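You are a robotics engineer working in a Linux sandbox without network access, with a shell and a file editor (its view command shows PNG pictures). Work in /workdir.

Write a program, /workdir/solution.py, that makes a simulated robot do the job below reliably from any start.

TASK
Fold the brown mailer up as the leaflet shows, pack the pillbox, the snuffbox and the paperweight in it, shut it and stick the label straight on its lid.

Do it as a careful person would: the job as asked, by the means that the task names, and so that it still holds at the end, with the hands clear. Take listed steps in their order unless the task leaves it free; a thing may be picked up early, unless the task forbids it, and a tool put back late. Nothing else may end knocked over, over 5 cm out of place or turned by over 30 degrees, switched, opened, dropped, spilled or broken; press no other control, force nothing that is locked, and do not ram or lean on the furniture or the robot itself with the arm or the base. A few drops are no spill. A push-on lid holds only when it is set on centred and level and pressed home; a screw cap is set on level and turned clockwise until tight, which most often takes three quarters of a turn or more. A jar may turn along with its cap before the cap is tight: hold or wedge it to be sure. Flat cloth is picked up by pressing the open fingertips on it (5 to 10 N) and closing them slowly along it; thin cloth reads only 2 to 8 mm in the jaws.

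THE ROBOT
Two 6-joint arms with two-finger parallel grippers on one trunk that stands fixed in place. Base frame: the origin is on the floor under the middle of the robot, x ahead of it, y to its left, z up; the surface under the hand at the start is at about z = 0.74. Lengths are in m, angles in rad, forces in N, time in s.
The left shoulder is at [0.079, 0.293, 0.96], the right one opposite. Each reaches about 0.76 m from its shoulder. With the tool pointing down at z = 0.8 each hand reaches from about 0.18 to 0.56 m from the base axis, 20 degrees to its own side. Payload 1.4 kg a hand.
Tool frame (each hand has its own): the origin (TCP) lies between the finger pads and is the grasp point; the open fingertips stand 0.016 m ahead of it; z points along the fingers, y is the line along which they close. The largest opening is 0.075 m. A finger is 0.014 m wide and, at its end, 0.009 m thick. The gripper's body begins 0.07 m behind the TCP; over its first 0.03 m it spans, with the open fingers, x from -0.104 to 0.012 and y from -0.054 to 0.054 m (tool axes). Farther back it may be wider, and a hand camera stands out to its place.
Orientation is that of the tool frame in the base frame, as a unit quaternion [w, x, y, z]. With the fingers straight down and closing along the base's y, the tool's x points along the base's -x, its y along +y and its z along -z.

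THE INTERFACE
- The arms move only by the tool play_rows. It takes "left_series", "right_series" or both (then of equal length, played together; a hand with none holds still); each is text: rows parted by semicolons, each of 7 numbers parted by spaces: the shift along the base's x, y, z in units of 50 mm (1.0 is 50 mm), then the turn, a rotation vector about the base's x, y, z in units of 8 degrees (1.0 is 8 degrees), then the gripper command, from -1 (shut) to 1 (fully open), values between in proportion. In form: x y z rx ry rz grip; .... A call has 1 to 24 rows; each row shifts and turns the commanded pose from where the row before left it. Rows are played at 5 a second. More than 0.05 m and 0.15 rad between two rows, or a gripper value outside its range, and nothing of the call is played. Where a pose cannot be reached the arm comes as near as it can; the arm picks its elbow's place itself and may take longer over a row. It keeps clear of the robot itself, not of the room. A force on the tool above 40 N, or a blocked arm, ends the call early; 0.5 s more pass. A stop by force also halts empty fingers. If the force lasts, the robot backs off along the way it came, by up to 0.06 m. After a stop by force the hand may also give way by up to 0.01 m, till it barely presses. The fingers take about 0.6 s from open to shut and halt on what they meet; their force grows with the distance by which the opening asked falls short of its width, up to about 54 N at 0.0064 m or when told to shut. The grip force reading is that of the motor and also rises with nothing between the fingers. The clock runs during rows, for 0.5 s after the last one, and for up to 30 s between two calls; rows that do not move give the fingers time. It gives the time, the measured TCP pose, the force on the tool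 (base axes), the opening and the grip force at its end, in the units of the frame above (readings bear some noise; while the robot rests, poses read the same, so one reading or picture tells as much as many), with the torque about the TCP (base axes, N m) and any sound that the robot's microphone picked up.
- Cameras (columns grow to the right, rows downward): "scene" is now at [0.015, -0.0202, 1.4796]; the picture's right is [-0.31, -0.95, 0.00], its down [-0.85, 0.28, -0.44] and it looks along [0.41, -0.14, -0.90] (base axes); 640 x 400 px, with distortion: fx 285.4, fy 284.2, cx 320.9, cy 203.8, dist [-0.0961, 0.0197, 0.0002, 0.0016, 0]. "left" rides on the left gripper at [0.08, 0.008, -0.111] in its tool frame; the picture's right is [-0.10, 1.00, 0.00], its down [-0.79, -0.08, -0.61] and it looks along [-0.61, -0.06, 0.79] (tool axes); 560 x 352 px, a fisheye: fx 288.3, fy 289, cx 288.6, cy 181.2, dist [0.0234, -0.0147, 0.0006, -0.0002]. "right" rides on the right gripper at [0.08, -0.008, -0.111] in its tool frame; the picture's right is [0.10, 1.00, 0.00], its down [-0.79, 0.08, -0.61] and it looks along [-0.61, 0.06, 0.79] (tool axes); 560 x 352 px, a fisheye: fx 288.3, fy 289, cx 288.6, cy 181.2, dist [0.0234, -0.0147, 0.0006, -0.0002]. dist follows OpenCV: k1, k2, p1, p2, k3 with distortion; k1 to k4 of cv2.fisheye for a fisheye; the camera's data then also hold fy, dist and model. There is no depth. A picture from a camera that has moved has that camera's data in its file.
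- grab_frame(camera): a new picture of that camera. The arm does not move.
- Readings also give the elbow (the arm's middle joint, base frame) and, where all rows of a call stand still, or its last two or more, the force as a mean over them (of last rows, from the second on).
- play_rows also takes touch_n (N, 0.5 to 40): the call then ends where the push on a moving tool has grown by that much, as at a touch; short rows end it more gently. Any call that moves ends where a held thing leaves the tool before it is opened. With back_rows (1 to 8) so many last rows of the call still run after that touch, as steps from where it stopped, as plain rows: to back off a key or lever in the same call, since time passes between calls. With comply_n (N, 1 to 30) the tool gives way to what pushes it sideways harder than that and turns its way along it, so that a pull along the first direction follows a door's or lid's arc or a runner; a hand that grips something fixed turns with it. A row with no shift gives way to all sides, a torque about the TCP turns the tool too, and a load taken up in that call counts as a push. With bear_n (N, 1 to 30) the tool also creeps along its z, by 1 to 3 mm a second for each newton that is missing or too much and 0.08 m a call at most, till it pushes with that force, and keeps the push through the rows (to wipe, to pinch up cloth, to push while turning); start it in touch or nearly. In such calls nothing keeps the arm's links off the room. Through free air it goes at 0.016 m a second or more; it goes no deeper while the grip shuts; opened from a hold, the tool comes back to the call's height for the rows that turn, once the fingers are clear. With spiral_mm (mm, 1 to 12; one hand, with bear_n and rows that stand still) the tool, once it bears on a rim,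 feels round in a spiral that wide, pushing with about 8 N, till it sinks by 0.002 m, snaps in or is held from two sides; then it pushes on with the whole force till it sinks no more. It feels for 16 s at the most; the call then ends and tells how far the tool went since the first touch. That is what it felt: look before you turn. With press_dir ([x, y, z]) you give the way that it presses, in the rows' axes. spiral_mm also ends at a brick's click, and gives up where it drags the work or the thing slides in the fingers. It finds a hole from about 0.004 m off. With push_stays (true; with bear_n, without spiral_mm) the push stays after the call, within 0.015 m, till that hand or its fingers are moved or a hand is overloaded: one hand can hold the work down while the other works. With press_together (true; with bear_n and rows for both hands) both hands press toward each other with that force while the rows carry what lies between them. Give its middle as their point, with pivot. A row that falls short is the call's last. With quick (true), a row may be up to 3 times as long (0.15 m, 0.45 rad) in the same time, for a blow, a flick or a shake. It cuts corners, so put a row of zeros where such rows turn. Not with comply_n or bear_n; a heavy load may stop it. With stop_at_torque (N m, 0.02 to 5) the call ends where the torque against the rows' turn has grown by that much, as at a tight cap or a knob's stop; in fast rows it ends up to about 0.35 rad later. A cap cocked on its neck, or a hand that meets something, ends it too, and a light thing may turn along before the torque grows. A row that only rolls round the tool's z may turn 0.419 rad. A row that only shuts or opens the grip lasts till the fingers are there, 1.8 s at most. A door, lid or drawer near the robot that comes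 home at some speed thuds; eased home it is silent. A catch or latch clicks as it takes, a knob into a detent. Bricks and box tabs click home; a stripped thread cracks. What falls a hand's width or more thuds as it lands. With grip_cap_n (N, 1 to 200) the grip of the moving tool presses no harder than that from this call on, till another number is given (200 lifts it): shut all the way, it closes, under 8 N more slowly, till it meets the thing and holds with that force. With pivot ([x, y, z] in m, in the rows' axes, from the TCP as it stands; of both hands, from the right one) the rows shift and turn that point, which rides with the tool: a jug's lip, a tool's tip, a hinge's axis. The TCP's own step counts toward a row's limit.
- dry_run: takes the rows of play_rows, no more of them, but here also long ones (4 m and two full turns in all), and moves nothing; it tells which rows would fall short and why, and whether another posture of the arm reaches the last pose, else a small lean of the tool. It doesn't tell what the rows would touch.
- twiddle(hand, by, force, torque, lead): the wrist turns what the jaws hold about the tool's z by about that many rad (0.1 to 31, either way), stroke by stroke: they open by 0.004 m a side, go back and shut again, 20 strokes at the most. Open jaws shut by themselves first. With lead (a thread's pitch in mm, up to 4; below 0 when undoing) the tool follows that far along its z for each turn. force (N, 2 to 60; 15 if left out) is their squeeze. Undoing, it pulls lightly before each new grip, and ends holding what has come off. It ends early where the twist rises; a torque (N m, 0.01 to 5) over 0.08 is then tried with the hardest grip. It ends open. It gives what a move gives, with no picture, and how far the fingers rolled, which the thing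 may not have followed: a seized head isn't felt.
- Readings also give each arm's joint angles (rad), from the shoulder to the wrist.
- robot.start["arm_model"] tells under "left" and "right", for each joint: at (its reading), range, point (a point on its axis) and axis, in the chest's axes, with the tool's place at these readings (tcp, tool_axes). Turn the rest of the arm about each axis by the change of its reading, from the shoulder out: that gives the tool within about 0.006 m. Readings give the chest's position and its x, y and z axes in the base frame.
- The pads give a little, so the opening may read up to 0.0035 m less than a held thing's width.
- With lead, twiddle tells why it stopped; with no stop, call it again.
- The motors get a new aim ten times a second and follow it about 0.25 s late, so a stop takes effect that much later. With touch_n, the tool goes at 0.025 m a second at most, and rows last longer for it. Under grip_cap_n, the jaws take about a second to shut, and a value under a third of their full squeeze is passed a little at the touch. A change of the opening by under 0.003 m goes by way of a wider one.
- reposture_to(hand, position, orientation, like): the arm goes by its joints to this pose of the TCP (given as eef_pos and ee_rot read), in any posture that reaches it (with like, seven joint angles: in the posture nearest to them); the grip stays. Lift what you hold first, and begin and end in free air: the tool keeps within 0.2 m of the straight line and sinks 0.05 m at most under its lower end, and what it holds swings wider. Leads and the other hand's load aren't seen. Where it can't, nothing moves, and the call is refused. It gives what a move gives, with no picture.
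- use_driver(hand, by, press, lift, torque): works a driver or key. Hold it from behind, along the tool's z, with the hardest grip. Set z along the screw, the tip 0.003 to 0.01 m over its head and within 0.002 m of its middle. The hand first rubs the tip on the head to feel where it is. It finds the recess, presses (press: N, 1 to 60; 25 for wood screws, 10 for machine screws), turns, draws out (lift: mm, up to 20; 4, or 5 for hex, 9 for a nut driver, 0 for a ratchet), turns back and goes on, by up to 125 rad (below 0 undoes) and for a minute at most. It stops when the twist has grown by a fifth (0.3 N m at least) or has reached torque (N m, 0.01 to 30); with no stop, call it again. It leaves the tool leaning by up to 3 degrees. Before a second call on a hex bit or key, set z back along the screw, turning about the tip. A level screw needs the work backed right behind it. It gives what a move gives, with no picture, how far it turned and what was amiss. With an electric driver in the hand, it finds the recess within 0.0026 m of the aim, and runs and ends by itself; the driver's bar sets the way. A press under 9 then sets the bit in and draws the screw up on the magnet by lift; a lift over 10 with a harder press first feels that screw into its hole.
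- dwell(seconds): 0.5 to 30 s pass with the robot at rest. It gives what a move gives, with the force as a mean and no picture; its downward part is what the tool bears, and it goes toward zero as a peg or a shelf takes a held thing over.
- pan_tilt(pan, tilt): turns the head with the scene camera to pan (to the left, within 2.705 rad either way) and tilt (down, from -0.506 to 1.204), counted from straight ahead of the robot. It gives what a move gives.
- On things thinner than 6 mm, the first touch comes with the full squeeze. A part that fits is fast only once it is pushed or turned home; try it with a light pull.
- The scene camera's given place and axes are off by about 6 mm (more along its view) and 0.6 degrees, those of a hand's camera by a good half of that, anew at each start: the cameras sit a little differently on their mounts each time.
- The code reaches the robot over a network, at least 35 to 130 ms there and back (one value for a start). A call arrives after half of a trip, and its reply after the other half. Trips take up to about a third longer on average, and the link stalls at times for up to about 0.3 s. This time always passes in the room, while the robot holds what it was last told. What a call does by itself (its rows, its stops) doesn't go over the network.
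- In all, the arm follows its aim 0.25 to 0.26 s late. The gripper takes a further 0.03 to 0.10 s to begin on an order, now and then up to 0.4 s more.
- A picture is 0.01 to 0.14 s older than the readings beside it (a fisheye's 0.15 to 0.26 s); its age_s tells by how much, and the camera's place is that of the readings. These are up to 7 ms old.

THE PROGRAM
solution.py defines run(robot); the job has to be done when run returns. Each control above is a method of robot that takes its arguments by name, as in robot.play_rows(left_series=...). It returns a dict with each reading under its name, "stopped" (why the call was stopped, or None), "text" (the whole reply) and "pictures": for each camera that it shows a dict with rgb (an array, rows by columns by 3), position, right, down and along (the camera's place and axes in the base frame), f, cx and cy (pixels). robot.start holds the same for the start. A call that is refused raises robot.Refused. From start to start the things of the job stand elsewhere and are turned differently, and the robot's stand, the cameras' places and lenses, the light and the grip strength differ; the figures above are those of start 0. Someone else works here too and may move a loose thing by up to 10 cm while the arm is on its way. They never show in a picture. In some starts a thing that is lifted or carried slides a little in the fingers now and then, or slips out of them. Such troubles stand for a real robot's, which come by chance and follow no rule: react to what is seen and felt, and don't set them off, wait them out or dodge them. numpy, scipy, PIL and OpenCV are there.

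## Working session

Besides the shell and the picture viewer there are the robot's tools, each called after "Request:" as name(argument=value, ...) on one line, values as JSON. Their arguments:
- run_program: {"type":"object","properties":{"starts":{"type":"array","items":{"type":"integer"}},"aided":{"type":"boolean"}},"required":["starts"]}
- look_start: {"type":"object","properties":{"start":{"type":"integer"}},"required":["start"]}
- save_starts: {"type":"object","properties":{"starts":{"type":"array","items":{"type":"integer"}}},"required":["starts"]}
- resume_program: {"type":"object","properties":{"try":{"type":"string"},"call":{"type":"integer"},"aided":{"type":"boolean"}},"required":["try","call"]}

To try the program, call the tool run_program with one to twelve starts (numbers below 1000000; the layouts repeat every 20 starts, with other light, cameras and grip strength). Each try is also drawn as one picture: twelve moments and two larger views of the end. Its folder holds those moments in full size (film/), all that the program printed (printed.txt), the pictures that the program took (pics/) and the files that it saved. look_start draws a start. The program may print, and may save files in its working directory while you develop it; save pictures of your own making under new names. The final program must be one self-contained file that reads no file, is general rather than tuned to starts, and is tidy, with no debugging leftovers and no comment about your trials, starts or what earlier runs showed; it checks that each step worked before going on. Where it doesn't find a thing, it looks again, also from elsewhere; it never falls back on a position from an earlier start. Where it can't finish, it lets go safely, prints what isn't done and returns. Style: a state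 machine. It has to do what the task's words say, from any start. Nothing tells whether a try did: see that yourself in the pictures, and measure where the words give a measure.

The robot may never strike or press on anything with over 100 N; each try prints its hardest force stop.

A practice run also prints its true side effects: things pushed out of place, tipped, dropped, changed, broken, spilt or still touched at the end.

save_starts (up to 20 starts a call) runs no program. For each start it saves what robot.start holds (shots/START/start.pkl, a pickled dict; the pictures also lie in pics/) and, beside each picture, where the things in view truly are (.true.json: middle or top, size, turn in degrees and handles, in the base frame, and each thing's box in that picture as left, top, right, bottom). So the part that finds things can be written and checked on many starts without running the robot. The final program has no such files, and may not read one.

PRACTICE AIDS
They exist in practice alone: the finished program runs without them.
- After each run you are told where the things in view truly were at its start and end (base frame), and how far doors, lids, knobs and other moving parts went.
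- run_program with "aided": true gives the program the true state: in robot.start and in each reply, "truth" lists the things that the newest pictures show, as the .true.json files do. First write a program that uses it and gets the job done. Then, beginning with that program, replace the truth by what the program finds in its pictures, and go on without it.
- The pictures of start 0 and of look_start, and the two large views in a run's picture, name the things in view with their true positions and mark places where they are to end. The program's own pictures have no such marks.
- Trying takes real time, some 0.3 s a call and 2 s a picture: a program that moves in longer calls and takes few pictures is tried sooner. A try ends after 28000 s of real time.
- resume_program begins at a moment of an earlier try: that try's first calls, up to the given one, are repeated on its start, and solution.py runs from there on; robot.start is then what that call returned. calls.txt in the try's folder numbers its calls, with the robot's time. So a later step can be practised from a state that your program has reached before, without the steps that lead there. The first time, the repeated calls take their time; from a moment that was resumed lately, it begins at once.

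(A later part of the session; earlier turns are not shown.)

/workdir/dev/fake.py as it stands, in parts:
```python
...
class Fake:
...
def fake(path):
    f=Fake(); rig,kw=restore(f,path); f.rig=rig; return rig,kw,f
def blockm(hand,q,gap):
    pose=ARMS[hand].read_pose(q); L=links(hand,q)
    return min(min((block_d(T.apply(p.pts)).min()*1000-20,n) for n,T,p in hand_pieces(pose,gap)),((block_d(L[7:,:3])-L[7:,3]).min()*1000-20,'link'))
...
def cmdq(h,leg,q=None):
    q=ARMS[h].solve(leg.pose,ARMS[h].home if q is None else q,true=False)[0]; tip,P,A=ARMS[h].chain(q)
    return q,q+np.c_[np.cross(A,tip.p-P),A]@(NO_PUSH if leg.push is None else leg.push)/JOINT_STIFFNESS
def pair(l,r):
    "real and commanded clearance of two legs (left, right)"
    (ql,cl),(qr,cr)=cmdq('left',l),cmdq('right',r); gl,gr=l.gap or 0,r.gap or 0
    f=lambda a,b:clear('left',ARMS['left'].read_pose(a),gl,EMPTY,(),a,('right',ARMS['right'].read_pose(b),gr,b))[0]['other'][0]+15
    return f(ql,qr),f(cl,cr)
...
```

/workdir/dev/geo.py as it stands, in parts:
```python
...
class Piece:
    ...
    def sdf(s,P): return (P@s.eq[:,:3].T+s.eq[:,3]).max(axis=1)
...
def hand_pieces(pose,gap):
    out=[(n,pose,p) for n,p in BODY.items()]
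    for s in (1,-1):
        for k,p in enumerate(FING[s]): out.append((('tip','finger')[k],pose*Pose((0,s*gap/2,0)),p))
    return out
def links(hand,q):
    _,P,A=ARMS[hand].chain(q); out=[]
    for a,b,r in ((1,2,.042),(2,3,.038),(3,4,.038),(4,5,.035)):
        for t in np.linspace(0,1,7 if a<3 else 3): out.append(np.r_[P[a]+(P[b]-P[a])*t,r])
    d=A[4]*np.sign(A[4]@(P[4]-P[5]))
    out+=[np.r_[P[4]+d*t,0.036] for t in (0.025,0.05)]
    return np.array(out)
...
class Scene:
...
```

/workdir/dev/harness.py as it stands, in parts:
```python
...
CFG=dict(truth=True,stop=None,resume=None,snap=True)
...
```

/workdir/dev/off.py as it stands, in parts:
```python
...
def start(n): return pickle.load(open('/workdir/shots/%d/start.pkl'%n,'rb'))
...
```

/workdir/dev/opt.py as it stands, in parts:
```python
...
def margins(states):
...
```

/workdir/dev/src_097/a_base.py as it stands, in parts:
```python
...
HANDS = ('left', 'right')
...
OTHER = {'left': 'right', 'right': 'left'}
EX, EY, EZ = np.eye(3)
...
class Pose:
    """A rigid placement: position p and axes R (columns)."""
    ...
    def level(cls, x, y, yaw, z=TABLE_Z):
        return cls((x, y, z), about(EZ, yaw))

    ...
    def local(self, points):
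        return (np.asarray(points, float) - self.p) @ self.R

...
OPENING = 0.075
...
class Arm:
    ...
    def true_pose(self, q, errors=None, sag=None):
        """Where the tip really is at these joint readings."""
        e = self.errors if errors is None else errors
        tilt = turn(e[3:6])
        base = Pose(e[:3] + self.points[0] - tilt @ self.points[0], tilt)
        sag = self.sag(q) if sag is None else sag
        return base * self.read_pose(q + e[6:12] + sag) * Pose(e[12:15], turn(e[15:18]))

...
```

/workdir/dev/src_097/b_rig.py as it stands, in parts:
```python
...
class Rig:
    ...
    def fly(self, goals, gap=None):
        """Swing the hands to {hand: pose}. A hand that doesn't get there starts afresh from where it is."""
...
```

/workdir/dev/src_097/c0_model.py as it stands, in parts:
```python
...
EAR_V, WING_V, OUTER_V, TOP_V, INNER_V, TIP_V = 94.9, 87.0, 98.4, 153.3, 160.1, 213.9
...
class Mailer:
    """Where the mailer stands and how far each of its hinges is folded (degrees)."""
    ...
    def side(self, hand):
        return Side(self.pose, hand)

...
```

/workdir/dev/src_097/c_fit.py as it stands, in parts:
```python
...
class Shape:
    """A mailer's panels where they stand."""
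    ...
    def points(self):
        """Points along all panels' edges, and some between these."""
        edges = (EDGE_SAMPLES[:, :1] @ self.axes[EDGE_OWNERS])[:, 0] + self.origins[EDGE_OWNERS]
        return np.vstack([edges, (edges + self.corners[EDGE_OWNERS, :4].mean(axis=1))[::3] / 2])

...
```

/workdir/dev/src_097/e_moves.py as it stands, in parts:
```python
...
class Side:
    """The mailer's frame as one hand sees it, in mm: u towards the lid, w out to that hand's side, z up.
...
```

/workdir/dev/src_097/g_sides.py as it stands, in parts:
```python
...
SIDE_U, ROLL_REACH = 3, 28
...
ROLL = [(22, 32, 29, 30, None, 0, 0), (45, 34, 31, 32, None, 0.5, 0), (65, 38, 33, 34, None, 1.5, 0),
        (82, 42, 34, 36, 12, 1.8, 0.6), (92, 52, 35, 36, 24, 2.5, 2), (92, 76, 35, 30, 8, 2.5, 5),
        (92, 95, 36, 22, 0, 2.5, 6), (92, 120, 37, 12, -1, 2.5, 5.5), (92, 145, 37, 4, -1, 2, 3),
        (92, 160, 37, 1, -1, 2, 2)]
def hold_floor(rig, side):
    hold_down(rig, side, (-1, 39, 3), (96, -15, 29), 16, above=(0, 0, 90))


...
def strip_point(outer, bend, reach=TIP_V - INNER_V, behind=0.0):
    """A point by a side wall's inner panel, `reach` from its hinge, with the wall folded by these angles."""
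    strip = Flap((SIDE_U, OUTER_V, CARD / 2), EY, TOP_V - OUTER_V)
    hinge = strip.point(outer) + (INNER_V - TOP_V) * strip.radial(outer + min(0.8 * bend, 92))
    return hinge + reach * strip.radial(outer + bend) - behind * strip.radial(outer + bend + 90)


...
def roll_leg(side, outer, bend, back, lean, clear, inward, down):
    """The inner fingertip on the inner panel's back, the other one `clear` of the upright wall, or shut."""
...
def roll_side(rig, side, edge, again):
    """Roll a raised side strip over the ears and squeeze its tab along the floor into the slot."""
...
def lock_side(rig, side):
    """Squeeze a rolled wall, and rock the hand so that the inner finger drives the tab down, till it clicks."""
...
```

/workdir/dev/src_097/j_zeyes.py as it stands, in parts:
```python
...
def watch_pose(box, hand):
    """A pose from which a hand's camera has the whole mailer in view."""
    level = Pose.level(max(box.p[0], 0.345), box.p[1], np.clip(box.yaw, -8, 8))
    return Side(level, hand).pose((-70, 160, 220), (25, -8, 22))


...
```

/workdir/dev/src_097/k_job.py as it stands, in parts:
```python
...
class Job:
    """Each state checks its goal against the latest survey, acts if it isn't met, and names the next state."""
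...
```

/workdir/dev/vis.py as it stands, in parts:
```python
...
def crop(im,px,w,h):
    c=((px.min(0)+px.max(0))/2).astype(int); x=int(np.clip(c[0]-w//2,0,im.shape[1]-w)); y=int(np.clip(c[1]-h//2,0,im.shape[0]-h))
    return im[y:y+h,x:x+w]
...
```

```bash
cd /workdir; cat dev/off.py; cat > dev/margins.py <<'E'
# clearance of both hands to lid/wings/tuck in the side-wall moves, for given back/lid angles
import sys
exec(open('/workdir/dev/fake.py').read())
CFG['snap']=False
UPPER=('lid','tuck','left wing','right wing','back')
def upper_clear(h,pose,gap,q,sc,names=UPPER):
    sel=np.isin(sc.own,names); P,own=sc.pts[sel],sc.own[sel]; best=(99,'')
    for n,T,p in hand_pieces(pose,gap):
        d=p.sdf(T.local(P))*1000-1.4; i=d.argmin(); best=min(best,(d[i],n+'/'+own[i]))
    L=links(h,q); d=(np.linalg.norm(P[::3,None]-L[:,:3],axis=2)-L[:,3]); i=np.unravel_index(d.argmin(),d.shape)
    return min(best,(d.min()*1000,'link/'+own[::3][i[0]]))
def trace(fn,mailer,n=19,names=UPPER,limit=15,every=1):
    f=Fake(); f.start=start(n); job=Job(f); rig=f.rig=job.rig; job.mailer=mailer; rig.card=Shape(mailer).points()
    rig.feeder=Pose.level(.4,-.6,0); rig.fly({h:watch_pose(mailer.pose,h) for h in HANDS},OPENING)
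    sc=Scene(mailer.pose,mailer.angles); orig=rig.play; out=[]
    def play(rows,*a,**k):
        fr=sys._getframe(1)
        while fr.f_code.co_name in('move','grip','stroke','play','approach'): fr=fr.f_back
        tag='%s:%d'%(fr.f_code.co_name,fr.f_lineno-fr.f_code.co_firstlineno)
        for h,r in rows.items():
            W=[(upper_clear(h,rig.arms[h].true_pose(x.joints),x.gap,x.joints,sc,names),i) for i,x in enumerate(r) if i%every==0 or i==len(r)-1]
            (d,w),i=min(W)
            if d<limit: out.append('%s %s %d %s@%d/%d'%(tag,h[0],d,w,i,len(r)))
        ok=orig(rows,*a,**k); rig.clicked=False; return ok
    rig.play=play; fn(rig,mailer); return out
EARS={f'{h} {w} ear':90 for h in HANDS for w in('front','back')}
def roll(hand):
    def fn(rig,m):
        s=m.side(hand); hold_floor(rig,m.side(OTHER[hand])); roll_side(rig,s,strip_point(42,20),False); lock_side(rig,s); rig.fly({h:watch_pose(m.pose,h) for h in HANDS},OPENING)
    return fn
if __name__=='__main__' and sys.argv[0].endswith('margins.py'):
  for B,lid in ((88,2),(93,6),(88,10)):
    m=Mailer(Pose.level(.416,0,2.3),EARS|{'front':86,'back':B,'lid':lid,'right outer':42,'right top':23})
    print(B,lid); print('\n'.join('   '+l for l in trace(roll('right'),m)))
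E
python3 dev/margins.py
```

```text
# offline: load src + harness, and a start
import glob,pickle,sys
exec(''.join(open(p).read() for p in sorted(glob.glob('/workdir/src/*.py'))+['/workdir/dev/harness.py']))
CFG['log']='/tmp/log.txt'
def panel_poses(box,a): return Mailer(box,a).panel_poses()
def start(n): return pickle.load(open('/workdir/shots/%d/start.pkl'%n,'rb'))
import json
def things(n):
    d=json.load(open('/workdir/shots/%d/pics/000_scene.true.json'%n))
    if not isinstance(d,list): d=[v for v in d.values() if isinstance(v,list) and v and isinstance(v[0],dict)][0]
    return {t['name']:t for t in d}
88 2
   hold_down:7 l 13 link/tuck@17/22
   roll_side:5 r 9 body/tuck@15/18
   roll_side:5 l 13 link/tuck@0/18
   roll_side:7 r 11 body/tuck@0/3
   roll_side:7 l 13 link/tuck@0/3
   lock_side:6 r 10 body/lid@0/1
   lock_side:7 r 10 body/lid@0/1
   leave_floor:2 l 13 link/tuck@0/15
   lock_side:11 r 8 body/lid@2/3
   lock_side:11 r 8 body/lid@0/1
   lock_side:11 r 6 body/lid@0/1
   lock_side:11 r 5 body/lid@0/1
   lock_side:11 r 4 body/lid@0/1
   lock_side:13 r 4 body/lid@0/1
   lock_side:14 r 6 body/lid@0/3
   lock_side:15 r 8 body/lid@0/1
   lock_side:16 r 9 body/lid@0/2
   lock_side:17 r 12 body/tuck@0/4
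93 6
   hold_down:7 l -9 link/tuck@17/22
   roll_side:5 r -6 body/tuck@16/18
   roll_side:5 l -9 link/tuck@0/18
   roll_side:7 r -5 body/tuck@0/3
   roll_side:7 l -9 link/tuck@0/3
   lock_side:6 r -5 body/tuck@0/1
   lock_side:7 r -5 body/tuck@0/1
   leave_floor:2 l -9 link/tuck@0/15
   lock_side:11 r -6 body/tuck@2/3
   lock_side:11 r -6 body/lid@0/1
   lock_side:11 r -6 body/lid@0/1
   lock_side:11 r -7 body/lid@0/1
   lock_side:11 r -10 link/tuck@0/1
   lock_side:13 r -10 link/tuck@0/1
   lock_side:14 r -6 body/lid@0/3
   lock_side:15 r -6 body/tuck@0/1
   lock_side:16 r -6 body/tuck@1/2
   lock_side:17 r -4 body/tuck@0/4
88 10
   hold_down:7 l -4 link/tuck@17/22
   roll_side:5 r -2 body/tuck@16/18
   roll_side:5 l -4 link/tuck@0/18
   roll_side:7 r 0 body/tuck@0/3
   roll_side:7 l -4 link/tuck@0/3
   lock_side:6 r 0 body/tuck@0/1
   lock_side:7 r 0 body/tuck@0/1
   leave_floor:2 l -4 link/tuck@0/15
   lock_side:11 r -1 body/tuck@2/3
   lock_side:11 r -1 body/lid@0/1
   lock_side:11 r -1 body/lid@0/1
   lock_side:11 r -2 body/lid@0/1
   lock_side:11 r -4 link/tuck@0/1
   lock_side:13 r -4 link/tuck@0/1
   lock_side:14 r -2 body/lid@0/3
   lock_side:15 r -1 body/tuck@0/1
   lock_side:16 r -1 body/tuck@0/2
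   lock_side:17 r 0 body/tuck@0/4
```

```bash
cd /workdir; python3 - <<'E'
import re,glob
for f in sorted(glob.glob('runs/09[2-6]_*/log.txt')):
    L=open(f).read().split('\n'); out=[]
    i0=[i for i,l in enumerate(L) if l.startswith('== lift_back_wall')]
    i1=[i for i,l in enumerate(L) if l.startswith('== raise_back_wall')]
    if not i0 or not i1: continue
    g=lambda l,k:(re.search(r'\b'+k+r'=(-?\d+)',l) or [0,'0'])[1]
    s='%s/%s'%(g(L[i0[-1]],'B'),g(L[i0[-1]],'lid'))
    for l in L[i0[-1]+1:i1[0]+1]:
        if 'press_over' in l: s+='  %s %s/%s'%(re.search(r'r(\[.*?\] d\[.*?\])',l).group(1).replace('  ',' ').replace('  ',' '),g(l,'B'),g(l,'lid'))
    print(f.split('/')[1][:3],f.split('start')[1].split('/')[0],s,'end %s/%s'%(g(L[i1[0]],'B'),g(L[i1[0]],'lid')))
E
```

```text
092 107 27/0  [210 82 40] d[1 3 1] 27/0  [-1 77 33] d[ 8 -11 -11] 144/20  [105 108 158] d[2 0 0] 144/6 end 144/6
092 108 26/0  [211 84 38] d[1 1 1] 25/0  [ 3 76 36] d[ 4 -10 -13] 143/14  [107 109 159] d[ 0 -1 0] 151/2 end 151/2
092 109 26/0  [212 84 40] d[ 0 1 -1] 26/0  [ 5 78 35] d[ 2 -12 -12] 144/13  [107 110 158] d[ 0 -2 0] 151/2 end 151/2
092 112 27/0  [212 84 40] d[ 0 1 -1] 27/0  [ 4 79 34] d[ 4 -13 -11] 144/4  [106 109 157] d[ 0 -1 1] 150/2 end 150/2
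092 93 27/0  [210 85 40] d[ 1 -1 1] 27/0  [-5 80 33] d[ 12 -14 -11] 27/19  [107 111 156] d[ 0 -2 2] 27/6 end 27/6
092 94 27/0  [211 83 42] d[ 0 2 -1] 27/0  [ 2 78 34] d[ 5 -12 -11] 27/16  [106 109 159] d[ 1 -1 0] 150/3 end 150/3
092 95 26/0  [214 84 38] d[-1 1 -1] 26/0  [ 6 75 35] d[ 2 -9 -12] 143/13  [108 109 158] d[-1 -1 1] 152/2 end 152/2
092 96 27/0  [210 84 37] d[1 0 3] 27/0  [ 1 78 35] d[ 6 -12 -12] 128/19  [105 109 159] d[ 1 -1 -1] 128/8 end 128/8
092 97 27/0  [210 83 38] d[2 1 1] 27/0  [ 2 76 35] d[ 5 -10 -12] 144/14  [106 107 158] d[1 2 0] 152/2 end 152/2
092 98 27/0  [213 85 41] d[-1 0 -1] 27/0  [ 1 77 34] d[ 6 -11 -11] 144/19  [109 111 156] d[-2 -2 2] 152/5 end 152/5
092 99 28/0  [209 83 45] d[ 1 2 -2] 28/0  [-3 75 35] d[ 10 -9 -12] 144/16  [105 110 157] d[ 2 -2 1] 154/4 end 154/4
093 120 30/0  [209 84 45] d[ 0 1 -1] 30/0  [ 4 76 34] d[ 4 -10 -11] 144/14  [106 109 159] d[1 0 0] 152/2 end 152/2
093 121 26/0  [211 84 38] d[1 1 0] 26/0  [ 2 79 34] d[ 5 -13 -11] 143/3  [107 109 157] d[ 0 -1 1] 150/2 end 150/2
093 122 27/0  [209 83 41] d[2 2 0] 27/0  [ 7 74 36] d[ 0 -8 -13] 143/12  [107 108 160] d[ 0 0 -2] 153/2 end 153/2
093 123 27/0  [212 83 39] d[-1 2 1] 27/0  [ 3 76 35] d[ 4 -10 -12] 143/14  [106 109 159] d[1 0 0] 153/2 end 153/2
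093 125 27/0  [211 87 40] d[ 0 -2 1] 26/0  [ 1 78 34] d[ 6 -12 -11] 144/15  [106 110 158] d[ 1 -1 0] 144/3 end 144/3
093 128 28/0  [209 85 39] d[ 2 -1 1] 28/0  [ 3 77 35] d[ 4 -11 -13] 144/16  [106 109 158] d[ 1 -1 0] 152/4 end 152/4
093 131 27/0  [212 84 37] d[0 1 2] 27/0  [ 8 76 35] d[ 0 -10 -13] 143/11  [107 110 158] d[ 0 -2 1] 151/2 end 151/2
093 132 27/0  [214 84 38] d[-2 0 2] 27/0  [ 4 79 35] d[ 4 -13 -12] 143/4  [106 109 159] d[ 1 -1 -1] 150/2 end 150/2
093 133 27/0  [211 84 39] d[1 1 0] 26/0  [-5 78 32] d[ 12 -12 -9] 129/26  [107 109 157] d[ 0 -1 1] 129/9 end 129/9
093 134 27/0  [211 85 42] d[ 0 0 -2] 26/0  [ 2 79 34] d[ 5 -13 -12] 26/13  [107 110 158] d[ 0 -1 0] 150/2 end 150/2
093 137 27/0  [212 83 38] d[0 2 1] 27/0  [ 2 76 36] d[ 5 -10 -13] 143/14  [106 109 158] d[ 1 -1 0] 151/2 end 151/2
094 120 27/0  [211 85 36] d[2 0 1] 27/0  [ 4 95 6] d[ 3 -29 17] 11/76  [107 110 157] d[ 0 -1 2] 10/43 end 10/43
094 122 27/0  [209 84 41] d[2 1 0] 27/0  [ 7 75 35] d[ 1 -9 -13] 143/12  [107 109 160] d[ 0 -1 -1] 152/2 end 152/2
094 123 27/0  [210 85 40] d[1 0 1] 27/0  [ 1 76 34] d[ 6 -10 -11] 144/17  [107 109 158] d[-1 -1 0] 153/3 end 153/3
094 124 26/0  [212 83 42] d[-1 2 -2] 26/0  [ 6 74 35] d[ 2 -8 -12] 143/13  [108 109 158] d[-1 -1 0] 152/2 end 152/2
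094 126 28/0  [209 84 42] d[1 1 0] 28/0  [ 2 76 35] d[ 5 -10 -13] 144/16  [105 109 158] d[ 2 -1 1] 152/3 end 152/3
094 127 27/0  [209 83 41] d[1 1 1] 27/0  [-3 77 34] d[ 10 -11 -11] 144/20  [105 109 158] d[1 0 0] 144/7 end 144/7
094 128 27/0  [210 86 38] d[ 1 -2 2] 27/0  [ 5 77 35] d[ 3 -11 -12] 143/13  [107 110 157] d[ 0 -2 1] 151/2 end 151/2
094 129 27/0  [211 83 42] d[ 0 1 -2] 27/0  [ 6 79 34] d[ 2 -13 -11] 143/11  [107 109 157] d[ 0 -1 2] 151/2 end 151/2
094 130 27/0  [208 83 39] d[3 2 0] 27/0  [ 6 75 36] d[ 1 -9 -13] 143/10  [105 110 159] d[ 1 -1 0] 151/2 end 151/2
094 134 26/0  [212 85 39] d[ 0 -1 1] 26/0  [ 4 78 34] d[ 3 -12 -12] 143/3  [107 109 156] d[0 0 2] 150/2 end 150/2
094 135 27/0  [211 84 40] d[ 1 0 -1] 27/0  [ 4 75 35] d[ 3 -9 -12] 144/14  [108 108 159] d[-1 0 -1] 152/2 end 152/2
094 136 27/0  [210 84 40] d[1 1 1] 27/0  [ 3 76 35] d[ 4 -10 -12] 143/15  [106 109 159] d[1 0 0] 152/2 end 152/2
095 140 31/0  [208 84 47] d[ 1 0 -1] 31/0  [ 3 74 34] d[ 4 -8 -11] 144/11  [106 109 155] d[ 1 -1 3] 154/2 end 154/2
095 141 31/0  [209 84 47] d[-1 0 -1] 31/0  [ 1 78 34] d[ 6 -12 -11] 145/0  [107 107 157] d[0 2 2] 150/2 end 150/2
095 142 27/0  [211 84 40] d[0 1 0] 27/0  [ 7 75 35] d[ 0 -9 -12] 144/11  [107 111 157] d[ 0 -2 1] 151/2 end 151/2
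095 143 27/0  [211 84 41] d[ 1 1 -1] 27/0  [ 5 73 22] d[ 3 -7 0] 139/3  [106 110 158] d[ 1 -2 0] 142/0 end 142/0
095 145 28/0  [209 85 43] d[ 1 0 -2] 28/0  [-1 75 36] d[ 8 -9 -13] 144/26  [106 109 159] d[ 1 -1 -1] 144/9 end 144/9
095 148 27/0  [210 85 38] d[ 1 -1 3] 27/0  [ 3 77 36] d[ 4 -11 -13] 144/16  [107 111 159] d[ 0 -3 0] 152/4 end 152/4
095 149 29/0  [208 83 44] d[1 1 1] 29/0  [ 8 77 34] d[ -1 -11 -11] 144/7  [106 110 157] d[ 1 -2 1] 149/2 end 149/2
095 151 27/0  [212 84 37] d[ 1 1 -1] 27/0  [ 7 75 35] d[ 0 -9 -12] 143/13  [107 110 158] d[ 0 -1 0] 153/2 end 153/2
095 152 27/0  [211 84 41] d[ 1 1 -1] 27/0  [ 4 78 35] d[ 4 -12 -12] 143/15  [107 109 159] d[ 0 0 -1] 152/3 end 152/3
095 153 27/0  [211 85 39] d[0 0 0] 27/0  [-2 77 33] d[ 9 -11 -10] 125/16  [107 107 158] d[0 1 0] 150/3 end 150/3
095 158 27/0  [212 83 41] d[ 0 2 -1] 27/0  [ 4 74 34] d[ 4 -8 -11] 143/15  [107 108 158] d[0 0 0] 153/2 end 153/2
095 159 27/0  [211 84 40] d[0 1 1] 26/0  [ 1 73 34] d[ 7 -7 -11] 143/17  [107 110 155] d[ 0 -2 3] 154/4 end 154/4
096 160 27/0  [211 84 38] d[1 1 0] 26/0  [ 3 76 35] d[ 4 -10 -12] 143/15  [105 111 157] d[ 2 -3 2] 152/2 end 152/2
096 162 30/0  [208 83 48] d[0 1 0] 30/0  [ 9 75 34] d[ -2 -9 -12] 143/8  [108 109 157] d[-1 0 1] 150/2 end 150/2
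096 164 27/0  [210 84 41] d[1 0 1] 27/0  [ 1 76 35] d[ 6 -10 -12] 144/17  [106 109 158] d[ 1 -1 1] 153/4 end 153/4
096 166 30/0  [207 84 48] d[ 1 0 -1] 30/0  [ 5 75 36] d[ 2 -9 -13] 143/12  [106 109 157] d[1 0 1] 151/2 end 151/2
096 167 26/0  [211 85 38] d[1 0 1] 26/0  [-2 77 34] d[ 9 -11 -11] 144/25  [107 109 157] d[-1 -1 1] 153/11 end 153/11
096 169 27/0  [211 82 39] d[ 1 3 -2] 27/0  [ 6 76 35] d[ 2 -10 -12] 143/11  [105 108 158] d[2 1 0] 151/2 end 151/2
096 170 27/0  [211 82 40] d[ 1 3 -1] 27/0  [ 8 73 36] d[ -1 -7 -13] 143/10  [108 108 158] d[-1 0 0] 151/2 end 151/2
096 172 28/0  [212 84 43] d[-1 1 -2] 28/0  [ 2 81 34] d[ 5 -15 -11] 129/15  [107 110 158] d[ 0 -1 0] 151/2 end 151/2
096 174 27/0  [212 83 39] d[-1 1 0] 26/0  [ 2 78 35] d[ 5 -12 -12] 144/15  [107 109 159] d[ 0 -1 0] 151/2 end 151/2
096 176 26/0  [211 85 38] d[1 0 0] 26/0  [ 3 76 35] d[ 4 -10 -12] 144/16  [107 109 157] d[-1 -1 1] 152/3 end 152/3
096 177 31/0  [207 85 47] d[0 0 0] 31/0  [ 4 76 35] d[ 3 -10 -12] 143/12  [106 107 159] d[ 0 1 -1] 151/2 end 151/2
096 178 27/0  [212 84 36] d[0 1 2] 27/0  [ 1 78 33] d[ 6 -12 -10] 144/15  [108 111 155] d[-1 -2 4] 151/2 end 151/2
```

```bash
cd /workdir; python3 - <<'E'
import re,glob
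g=lambda l,k:(re.search(r'\b'+k+r'=(-?\d+)',l) or [0,'0'])[1]
for f in sorted(glob.glob('runs/09[4-6]_*/log.txt')):
    L=open(f).read().split('\n'); s=''
    for i,l in enumerate(L):
        if l.startswith('== raise_back_wall'): s+='pb %s/%s '%(g(l,'B'),g(l,'lid'))
        m=re.search(r'nudge_walls:(\d+)',l)
        if m:
            n=int(m.group(1)); 
            if n==4: s+=' || '
            p=re.search(r'[rl]\[ *(-?\d+) +(-?\d+) +(-?\d+)\] d\[ *(-?\d+)',l)
            if n>=10: s+=' %s%s/%s'%('(u%s d%s)'%(p.group(1),p.group(4)) if n==11 else '',g(l,'B'),g(l,'lid'))
        if 'roll_side:5' in l: s+=' ROLL %s/%s'%(g(l,'B'),g(l,'lid'))
    print(f.split('/')[1][:3],f.split('start')[1].split('/')[0],s)
E
grep -n "nudge_walls" runs/096_start167/log.txt | head -12
```

```text
094 120 pb 10/43 pb 26/42 pb 25/42 pb 25/42 
094 122 pb 152/2  82/0 93/4 91/2 91/2 ROLL 90/1 ROLL 89/1
094 123 pb 153/3  81/2 93/4 91/4 91/4 ROLL 90/4 ROLL 88/3
094 124 pb 152/2  80/0 93/5 90/2 90/2 ROLL 90/1 ROLL 89/1
094 126 pb 152/3  80/0 93/2 91/2 91/2 ROLL 90/2 ROLL 88/2
094 127 pb 144/7  80/4 92/5 91/5 91/5 ROLL 88/5 ROLL 87/5 ROLL 90/0
094 128 pb 151/2  76/0 93/3 89/2 89/2 ROLL 86/1 ROLL 86/0
094 129 pb 151/2  78/0 92/0 89/0 89/0 ROLL 88/0 ROLL 88/0
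094 130 pb 151/2  81/0 93/3 89/2 89/2 ROLL 87/1 ROLL 87/0 87/0 91/6 91/2 91/2 ROLL 91/1
094 134 pb 150/2  77/0 93/0 88/0 88/0 ROLL 87/0 ROLL 86/0 86/0 91/0 91/2 91/2 ROLL 91/1
094 135 pb 152/2  81/0 93/4 90/2 90/2 ROLL 89/1 ROLL 88/0
094 136 pb 152/2  79/0 93/2 90/2 90/2 ROLL 90/1 ROLL 90/1
095 140 pb 154/2  83/0 93/4 92/2 92/2 ROLL 90/1 ROLL 90/0
095 141 pb 150/2  77/0 92/0 88/0 88/0 ROLL 88/0 ROLL 87/0
095 142 pb 151/2  81/0 93/4 90/2 90/2 ROLL 89/1 ROLL 88/1 ROLL 88/0
095 143 pb 142/0  73/0 93/4 86/2 83/1 ROLL 82/1 ROLL 83/0
095 145 pb 144/9  79/6 92/7 91/7 91/7 ROLL 81/8 82/8 89/8 89/9 89/9 89/9 89/9 89/9 89/9 ROLL 89/9 88/8 91/8 91/10 91/10 ROLL 91/9 ROLL 90/7 ROLL 89/6
095 148 pb 152/4  78/1 93/4 90/4 90/4 ROLL 90/3 ROLL 88/3
095 149 pb 149/2  77/0 93/0 88/0 88/0 ROLL 85/0 ROLL 85/0
095 151 pb 153/2  82/0 93/5 91/2 91/2 ROLL 90/1 ROLL 90/1
095 152 pb 152/3  74/0 91/1 90/1 90/1 ROLL 89/1 ROLL 88/2
095 153 pb 150/3  78/0 93/2 89/2 89/2 ROLL 88/2 ROLL 88/2
095 158 pb 153/2  79/0 93/3 91/2 91/2 ROLL 90/1 ROLL 90/0
095 159 pb 154/4  81/2 93/4 92/4 92/4 ROLL 87/4 ROLL 87/4
096 160 pb 152/2  81/0 93/4 90/2 90/2 ROLL 88/2 ROLL 88/2
096 162 pb 150/2  79/0 93/4 88/2 88/2 ROLL 86/1 ROLL 86/0
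096 164 pb 153/4  80/2 93/4 91/4 91/4 ROLL 88/3 ROLL 87/3
096 166 pb 151/2  80/0 93/3 90/2 90/2 ROLL 89/1 ROLL 88/0
096 167 pb 153/11  80/8 89/8 88/8 88/8 ROLL 88/8 ROLL 87/8
096 169 pb 151/2  78/0 93/0 89/0 89/0 ROLL 88/0 ROLL 88/0
096 170 pb 151/2  81/0 93/4 89/2 89/2 ROLL 89/1 ROLL 89/0
096 172 pb 151/2  76/0 92/0 85/0 85/0 ROLL 85/0 ROLL 86/0
096 174 pb 151/2  77/0 93/0 89/0 89/0 ROLL 88/0 ROLL 88/0
096 176 pb 152/3  79/0 93/3 90/3 90/3 ROLL 90/3 ROLL 89/0
096 177 pb 151/2  79/0 93/1 90/1 90/1 ROLL 88/0 ROLL 88/0
096 178 pb 151/2  80/0 93/4 89/2 89/2 ROLL 88/1 86/0 93/0 89/2 89/2 ROLL 89/2 ROLL 88/1
203:  228 nudge_walls:6  r[-79  59  46] d[2 1 0] g0 | F=80 B=80 lid=8 LFe=91 LBe=90 RFe=91 RBe=89 | (419.0 30.0 -2.2)
204:  229 nudge_walls:7  r[-54  56  47] d[-1  4 -1] g0 l[-8 43  3] d[ 7 -4  0] g0 | F=93 B=80 lid=8 LFe=91 LBe=90 RFe=91 RBe=89 | (419.3 30.1 -2.1)
205:  230 nudge_walls:8  r[-70  57  45] d[1 3 1] g0 l[-7 44  4] d[ 6 -5 -1] g0 | F=87 B=80 lid=8 LFe=91 LBe=90 RFe=91 RBe=89 | (419.3 30.1 -2.1)
206:  231 nudge_walls:12  r[ 91 113 104] d[0 3 0] g0 | F=87 B=80 lid=8 LFe=91 LBe=90 RFe=91 RBe=89 | (419.2 30.1 -2.1)
207:  232 nudge_walls:13  r[ 49 115 110] d[-6  1  0] g0 l[-6 44  3] d[ 5 -5  0] g0 | F=87 B=89 lid=8 LFe=91 LBe=90 RFe=91 RBe=89 Rw=14 | (419.0 30.1 -2.2)
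208:  233 nudge_walls:14  r[ 74 115 108] d[1 1 0] g0 l[-7 43  3] d[ 6 -4  0] g0 | F=87 B=88 lid=8 LFe=91 LBe=90 RFe=91 RBe=89 Rw=1 | (419.2 30.1 -2.1)
209:  234 nudge_walls:15  r[  4 219  89] d[-1  1  1] g0 | F=87 B=88 lid=8 LFe=91 LBe=90 RFe=91 RBe=89 Rw=1 | (419.4 30.0 -2.0)
```

```bash
cd /workdir; for r in 095_start143 096_start167 095_start141 094_start120; do echo $r; awk '/^== lift_back_wall/{f=1} f{print} /^== raise_back_wall/{if(f)exit}' runs/$r/log.txt | tail -12 | cut -c1-230; done
```

```text
095_start143
== lift_back_wall from call 126 t=231 real=403: B=27 Rw=1 | (300.2 8.6 2.9)
  142 hold_down:7  l[-14 174   2] d[ 4 -2  1] g60 | B=27 Rw=1 | (300.3 8.6 2.9)
  143 press_over:15  r[211  84  41] d[ 1  1 -1] g0 | B=27 Rw=1 | (300.1 8.5 2.8)
  145 press_over:16  r[ 5 73 22] d[ 3 -7  0] g0 l[-14 171   2] d[4 1 1] g60 | B=139 lid=3 LBe=-4 Lt=-1 Li=1 RBe=-4 Rw=1 | (281.6 9.1 -3.4)
  147 press_over:19  r[106 110 158] d[ 1 -2  0] g0 l[-13 171   3] d[3 1 0] g60 | B=142 Lt=-1 Li=1 Rw=1 | (281.0 9.2 -3.7)
  148 press_back:4  l[-10 201  85] d[ 1  1 -2] g60 | B=142 Lt=-1 Li=1 Rw=1 | (282.0 9.2 -3.3)
  149 fly:3  l[-23 159 220] d[ 0 -1  0] g75 r[-24 162 219] d[2 0 1] g75 | B=142 Lt=-1 Li=1 Rw=1 | (281.7 9.1 -3.5)
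  151 look:2  l[-23 159 220] d[ 0 -1  0] g75 | B=142 Lt=-1 Li=1 Rw=1 | (281.7 9.1 -3.5)
  SEEN q147 2.5s B=84 (278.3 -6.7 -4.3) err(-3 -16 -0.8) 
== raise_back_wall from call 141 t=271 real=470: B=142 Lt=-1 Li=1 Rw=1 | (281.7 9.1 -3.5)
096_start167
== lift_back_wall from call 100 t=175 real=347: B=26 Rw=1 | (305.1 12.2 -0.9)
  116 hold_down:7  l[-11 175   6] d[ 1 -3 -3] g59 | B=26 Rw=1 | (305.3 12.3 -0.9)
  117 press_over:15  r[211  85  38] d[1 0 1] g0 | B=26 Rw=1 | (305.3 12.1 -0.9)
  119 press_over:16  r[-2 77 34] d[  9 -11 -11] g0 l[-10 175   6] d[ 0 -3 -3] g59 | B=144 lid=25 LBe=-12 RBe=-12 Rw=1 | (305.1 12.1 -0.9)
  121 press_over:19  r[107 109 157] d[-1 -1  1] g0 l[-10 175   6] d[ 0 -3 -3] g59 | B=153 lid=11 LBe=-27 RBe=-26 Rw=1 | (305.0 12.1 -1.0)
  122 press_back:4  l[-10 203  82] d[ 0 -1  1] g59 | B=153 lid=11 LBe=-27 RBe=-26 Rw=1 | (305.0 12.1 -1.2)
  123 fly:3  l[-27 162 220] d[ 1 -1  0] g74 r[-26 159 220] d[0 0 0] g75 | B=153 lid=11 LBe=-27 RBe=-26 Rw=1 | (305.3 12.0 -1.0)
  125 look:2  l[-27 162 220] d[ 1 -1  0] g74 | B=153 lid=11 LBe=-27 RBe=-26 Rw=1 | (305.3 12.0 -1.0)
  SEEN q223 2.6s B=93 lid=10 LBe=-26 RBe=-26 (301.4 15.1 -1.1) err(-4 3 -0.1) 
== raise_back_wall from call 115 t=215 real=419: B=153 lid=11 LBe=-27 RBe=-26 Rw=1 | (305.3 12.0 -1.0)
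095_start141
== lift_back_wall from call 123 t=231 real=378: B=31 Rw=1 | (302.1 125.0 -1.3)
  142 hold_down:7  l[ -8 174   3] d[-2 -2  0] g59 | B=31 Rw=1 | (302.1 125.0 -1.3)
  143 press_over:15  r[209  84  47] d[-1  0 -1] g0 | B=31 Rw=1 | (302.3 125.0 -1.3)
  145 press_over:16  r[ 1 78 34] d[  6 -12 -11] g0 l[ -7 173   3] d[-3 -2  0] g59 | B=145 LBe=-14 RBe=-14 Rw=1 | (302.1 125.0 -1.3)
  147 press_over:19  r[107 107 157] d[0 2 2] g0 l[ -7 173   3] d[-3 -1  0] g59 | B=150 lid=2 LBe=-21 Li=1 RBe=-20 Rw=1 | (302.0 125.1 -1.5)
  148 press_back:4  l[ -9 204  81] d[-1 -3  2] g60 | B=150 lid=2 LBe=-21 RBe=-20 Rw=1 | (302.0 125.1 -1.5)
  149 fly:3  l[-27 162 219] d[-2 -1  1] g74 r[-28 157 221] d[-1  2 -1] g75 | B=150 lid=2 LBe=-21 RBe=-20 Rw=1 | (302.3 125.0 -1.3)
  151 look:2  l[-27 162 219] d[-2 -1  1] g74 | B=150 lid=2 LBe=-21 RBe=-20 Rw=1 | (302.3 125.0 -1.3)
  SEEN q213 2.4s B=91 LBe=-21 RBe=-19 (303.2 121.5 -1.3) err(1 -4 0.0) 
== raise_back_wall from call 141 t=272 real=452: B=150 lid=2 LBe=-21 RBe=-20 Rw=1 | (302.3 125.0 -1.3)
094_start120
  140 press_over:15  r[211  85  36] d[2 0 1] g0 | B=27 Rw=1 | (292.0 -2.9 0.6)
   MOVED brown mailer 81 mm [0.217, 0.028, 0.742] -115.0 0 call 141
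  142 press_over:16  r[ 4 95  6] d[  3 -29  17] g0 | B=11 lid=76 LFe=1 Rw=24 | (219.2 28.7 -24.5)
  144 press_over:19  r[107 110 157] d[ 0 -1  2] g0 | B=10 lid=43 tuck=-2 LFe=1 Rw=12 | (220.0 28.2 -24.3)
  145 press_back:4  l[-20 203  82] d[ 4  0 -2] g59 | B=10 lid=43 tuck=-2 LFe=1 Rw=12 | (220.0 27.2 -24.3)
  146 fly:3  l[-25 159 219] d[1 1 1] g74 r[-25 161 220] d[1 0 0] g75 | B=10 lid=43 tuck=-2 LFe=1 Rw=12 | (220.1 27.1 -24.2)
  148 look:2  l[-25 159 219] d[1 1 1] g74 | B=10 lid=43 tuck=-2 LFe=1 Rw=12 | (220.1 27.1 -24.2)
  SEEN q148 4.2s B=23 lid=45 Rw=11 (224.7 27.0 -24.2) err(5 -0 -0.0) 
  151 fly:3  l[  3 197 219] d[0 0 1] g74 r[-47 118 222] d[-1  0 -2] g75 | B=10 lid=43 tuck=-2 LFe=1 Rw=12 | (219.9 27.3 -24.3)
  153 look:2  l[  3 198 219] d[0 0 1] g74 | B=10 lid=43 tuck=-2 LFe=1 Rw=12 | (219.9 27.3 -24.3)
  SEEN q149 2.4s B=22 lid=46 Rw=12 (225.3 26.6 -24.0) err(5 -1 0.3) 
== raise_back_wall from call 137 t=262 real=569: B=10 lid=43 tuck=-2 LFe=1 Rw=12 | (219.9 27.3 -24.3)
```

```bash
cd /workdir; cat > /tmp/h1.py <<'E'
exec(open('/workdir/dev/margins.py').read().split("if __name__")[0])
for hand in HANDS:
  for x in (0.392,0.412,0.436):
    box=Pose.level(x,0,0); s=Side(box,hand); o=Side(box,OTHER[hand])
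    print(hand,x)
    for pt,att in (((-1,39,3),(96,-15,29)),((-1,39,3),(96,-19,29)),((-1,39,3),(96,-23,29)),((4,39,3),(96,-23,29)),((-1,39,3),(105,-19,29)),((-1,39,3),(88,-19,29)),((-1,42,3),(96,-19,32))):
        leg=s.leg(pt,att,-16*EZ,0); q,c=cmdq(hand,leg); r=[]
        for B,lid in ((88,2),(93,6)):
            sc=Scene(box,EARS|{'front':88,'back':B,'lid':lid}); r.append('%d %s'%upper_clear(hand,leg.pose,0,q,sc))
        low='%d %s'%upper_clear(hand,leg.pose,0,q,sc,('front',hand+' front ear',hand+' back ear'))
        oth=[roll_leg(o,*k) for k in ROLL[3:]]+[o.leg((SIDE_U, EAR_V + 0.5, 26), (0, -35, 0),gap=0)]
        pr=np.min([pair(*((leg,l) if hand=='left' else (l,leg))) for l in oth],axis=0)
        lim=ARMS[hand].limits; m=np.degrees(np.minimum(c-lim[:,0],lim[:,1]-c))
        print('  ',pt,att,r,low,'pair',pr.round(),'block %d'%blockm(hand,c,0)[0],'lim %d j%d'%(m.min(),m.argmin()+1))
E
python3 /tmp/h1.py
```

```text
left 0.392
   (-1, 39, 3) (96, -15, 29) ['11 link/tuck', '-11 link/tuck'] 1 body/front pair [19. 51.] block 88 lim 47 j3
   (-1, 39, 3) (96, -19, 29) ['20 body/left wing', '0 link/tuck'] 0 body/front pair [16. 50.] block 77 lim 43 j3
   (-1, 39, 3) (96, -23, 29) ['24 body/lid', '14 link/tuck'] -4 finger/front pair [17. 50.] block 63 lim 40 j3
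   (4, 39, 3) (96, -23, 29) ['20 body/left wing', '9 link/tuck'] -2 body/front pair [17. 50.] block 67 lim 41 j3
   (-1, 39, 3) (105, -19, 29) ['18 body/left wing', '6 link/tuck'] -2 body/front pair [15. 51.] block 62 lim 42 j3
   (-1, 39, 3) (88, -19, 29) ['21 link/tuck', '-3 link/tuck'] 0 finger/front pair [16. 51.] block 83 lim 45 j3
   (-1, 42, 3) (96, -19, 32) ['18 body/left wing', '0 link/tuck'] -1 body/front pair [26. 64.] block 74 lim 41 j3
left 0.412
   (-1, 39, 3) (96, -15, 29) ['9 link/tuck', '-13 link/tuck'] 1 body/front pair [19. 53.] block 94 lim 51 j3
   (-1, 39, 3) (96, -19, 29) ['20 body/left wing', '0 link/tuck'] 0 body/front pair [19. 52.] block 81 lim 48 j3
   (-1, 39, 3) (96, -23, 29) ['24 body/lid', '12 link/tuck'] -4 finger/front pair [19. 51.] block 77 lim 44 j3
   (4, 39, 3) (96, -23, 29) ['20 body/left wing', '7 link/tuck'] -2 body/front pair [19. 52.] block 76 lim 45 j3
   (-1, 39, 3) (105, -19, 29) ['18 body/left wing', '4 link/tuck'] -2 body/front pair [15. 51.] block 80 lim 46 j3
   (-1, 39, 3) (88, -19, 29) ['19 link/tuck', '-5 link/tuck'] 0 finger/front pair [16. 52.] block 85 lim 49 j3
   (-1, 42, 3) (96, -19, 32) ['18 body/left wing', '-1 link/tuck'] -1 body/front pair [26. 66.] block 79 lim 45 j3
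left 0.436
   (-1, 39, 3) (96, -15, 29) ['8 link/tuck', '-14 link/tuck'] 1 body/front pair [19. 54.] block 115 lim 57 j3
   (-1, 39, 3) (96, -19, 29) ['20 body/left wing', '-2 link/tuck'] 0 body/front pair [19. 54.] block 101 lim 53 j3
   (-1, 39, 3) (96, -23, 29) ['24 body/lid', '10 link/tuck'] -4 finger/front pair [19. 53.] block 88 lim 49 j3
   (4, 39, 3) (96, -23, 29) ['20 body/left wing', '5 link/tuck'] -2 body/front pair [19. 54.] block 93 lim 51 j3
   (-1, 39, 3) (105, -19, 29) ['18 body/left wing', '2 link/tuck'] -2 body/front pair [15. 51.] block 96 lim 52 j3
   (-1, 39, 3) (88, -19, 29) ['17 link/tuck', '-6 link/tuck'] 0 finger/front pair [16. 54.] block 107 lim 55 j3
   (-1, 42, 3) (96, -19, 32) ['18 body/left wing', '-2 link/tuck'] -1 body/front pair [26. 66.] block 99 lim 51 j3
right 0.392
   (-1, 39, 3) (96, -15, 29) ['11 link/tuck', '-11 link/tuck'] 1 body/front pair [19. 46.] block 88 lim 47 j3
   (-1, 39, 3) (96, -19, 29) ['20 body/right wing', '0 link/tuck'] 0 body/front pair [17. 48.] block 77 lim 44 j3
   (-1, 39, 3) (96, -23, 29) ['24 body/lid', '14 link/tuck'] -4 finger/front pair [17. 50.] block 63 lim 40 j3
   (4, 39, 3) (96, -23, 29) ['20 body/right wing', '9 link/tuck'] -2 body/front pair [17. 49.] block 67 lim 41 j3
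   (-1, 39, 3) (105, -19, 29) ['18 body/right wing', '6 link/tuck'] -2 body/front pair [17. 43.] block 62 lim 42 j3
   (-1, 39, 3) (88, -19, 29) ['21 link/tuck', '-3 link/tuck'] 0 finger/front pair [17. 49.] block 83 lim 45 j3
   (-1, 42, 3) (96, -19, 32) ['18 body/right wing', '0 link/tuck'] -1 body/front pair [31. 57.] block 74 lim 41 j3
right 0.412
   (-1, 39, 3) (96, -15, 29) ['9 link/tuck', '-13 link/tuck'] 1 body/front pair [23. 45.] block 94 lim 52 j3
   (-1, 39, 3) (96, -19, 29) ['20 body/right wing', '0 link/tuck'] 0 body/front pair [21. 47.] block 82 lim 48 j3
   (-1, 39, 3) (96, -23, 29) ['24 body/lid', '12 link/tuck'] -4 finger/front pair [22. 49.] block 77 lim 44 j3
   (4, 39, 3) (96, -23, 29) ['20 body/right wing', '7 link/tuck'] -2 body/front pair [22. 49.] block 76 lim 45 j3
   (-1, 39, 3) (105, -19, 29) ['18 body/right wing', '4 link/tuck'] -2 body/front pair [19. 42.] block 80 lim 46 j3
   (-1, 39, 3) (88, -19, 29) ['19 link/tuck', '-5 link/tuck'] 0 finger/front pair [20. 48.] block 85 lim 49 j3
   (-1, 42, 3) (96, -19, 32) ['18 body/right wing', '-1 link/tuck'] -1 body/front pair [34. 57.] block 79 lim 45 j3
right 0.436
   (-1, 39, 3) (96, -15, 29) ['8 link/tuck', '-14 link/tuck'] 1 body/front pair [25. 45.] block 115 lim 57 j3
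   (-1, 39, 3) (96, -19, 29) ['20 body/right wing', '-2 link/tuck'] 0 body/front pair [25. 46.] block 101 lim 53 j3
   (-1, 39, 3) (96, -23, 29) ['24 body/lid', '10 link/tuck'] -4 finger/front pair [24. 48.] block 88 lim 50 j3
   (4, 39, 3) (96, -23, 29) ['20 body/right wing', '5 link/tuck'] -2 body/front pair [24. 48.] block 93 lim 51 j3
   (-1, 39, 3) (105, -19, 29) ['18 body/right wing', '2 link/tuck'] -2 body/front pair [19. 41.] block 96 lim 52 j3
   (-1, 39, 3) (88, -19, 29) ['17 link/tuck', '-6 link/tuck'] 0 finger/front pair [20. 47.] block 107 lim 55 j3
   (-1, 42, 3) (96, -19, 32) ['18 body/right wing', '-3 link/tuck'] -1 body/front pair [34. 56.] block 100 lim 51 j3
```

```bash
cd /workdir; python3 dev/replay.py 097_start1007 1007 387 546 2>&1 | tail -32; ls runs/097_start1007/pics | grep png | tail -32 | tr '\n' ' '
```

```text
fold_sides     528 q305 F=91 B=86 lid=12 Lo=52 Lt=48 Li=64 (424.9 34.0 5.0)
fold_sides     549 q282 F=91 B=86 lid=12 Lo=89 Lt=89 Li=99 (432.7 33.2 7.5)
fold_sides     563 q279 F=91 B=85 lid=13 Lw=3 (431.9 32.6 7.3)
pack_things     581 q284 F=91 B=85 lid=13 Lw=4 (438.2 30.8 7.3)
pack_things     590 q290 F=90 B=85 lid=13 Lw=4 (412.5 29.6 0.1)
pack_things     608 q285 F=90 B=84 lid=13 Lw=4 (414.6 32.4 -2.1)
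pack_things     629 q291 F=90 B=84 lid=13 Lw=4 (414.7 32.7 -2.0)
pack_things     647 q291 F=91 B=84 lid=14 Lw=4 (414.7 32.4 -2.1)
pack_things pack_things     658 q300 F=90 B=84 lid=14 Lw=4 (390.8 2.1 -0.1)
place_box     672 q316 F=90 B=83 lid=12 Lw=82 (387.9 4.4 2.9)
fold_wings     686 q323 F=90 B=83 lid=12 tuck=-4 Lw=83 Rw=86 (385.9 1.1 0.6)
fold_wings     699 q335 F=90 B=82 lid=16 tuck=37 Lw=83 Rw=86 (391.3 2.6 0.4)
fold_tuck     716 q282 F=89 B=92 lid=89 tuck=86 (408.0 -16.4 -11.5)
shut_lid     724 q288 F=89 B=91 lid=88 tuck=86 (393.0 0.1 0.5)
shut_lid     734 q351 F=90 B=91 lid=56 tuck=4 (430.7 28.4 5.7)
shut_lid     742 q354 F=90 B=91 lid=56 tuck=4 (392.7 -2.0 0.3)
shut_lid     760 q354 F=89 B=91 lid=56 (384.6 -1.3 0.4)
shut_lid     776 q351 F=89 B=91 lid=56 (378.0 3.0 -1.8)
shut_lid Traceback (most recent call last):
  File "/workdir/dev/replay.py", line 39, in <module>
    if __name__=='__main__': replay(sys.argv[1],int(sys.argv[2]),[int(a) for a in sys.argv[3:]])
                             ~~~~~~^^^^^^^^^^^^^^^^^^^^^^^^^^^^^^^^^^^^^^^^^^^^^^^^^^^^^^^^^^^^^
  File "/workdir/dev/replay.py", line 32, in replay
    k=f.k; name=state.__name__; state=state()
                                      ~~~~~^^
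  File "<string>", line 2529, in shut_lid
  File "<string>", line 1684, in close_lid
  File "<string>", line 1673, in stand_stop
  File "<string>", line 1111, in hold_down
  File "<string>", line 505, in swing
  File "<string>", line 482, in turn_joints
OutOfReach: the left hand cannot reach [0.5 0.  0.8]
709_left.png 713_scene.png 715_left.png 716_right.png 721_scene.png 723_left.png 724_right.png 731_scene.png 733_left.png 734_right.png 739_scene.png 741_left.png 742_right.png 751_scene.png 753_left.png 757_scene.png 759_left.png 760_right.png 767_scene.png 769_left.png 773_scene.png 775_left.png 776_right.png 785_scene.png 787_left.png 788_right.png 797_scene.png 799_left.png 800_right.png 809_scene.png 811_left.png 812_right.png 
```

```bash
cd /workdir; python3 - <<'E'
from PIL import Image
d='runs/097_start1007/pics/'
fs=['696_scene','698_left','699_right','713_scene','715_left','716_right','721_scene','723_left','724_right']
M=Image.new('RGB',(1680,1056))
for k,f in enumerate(fs):
    im=Image.open(d+f+'.png').convert('RGB')
    if 'scene' in f: im=im.crop((200,50,440,200)).resize((560,352),Image.LANCZOS)
    M.paste(im,(k%3*560,k//3*352))
M.save('/tmp/m.png')
E
ls runs/097_start1007/pics | grep png | tail -44 | head -14 | tr '\n' ' '
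```

```text
657_left.png 658_right.png 669_scene.png 671_left.png 672_right.png 683_scene.png 685_left.png 686_right.png 696_scene.png 698_left.png 699_right.png 707_scene.png 709_left.png 713_scene.png 
```

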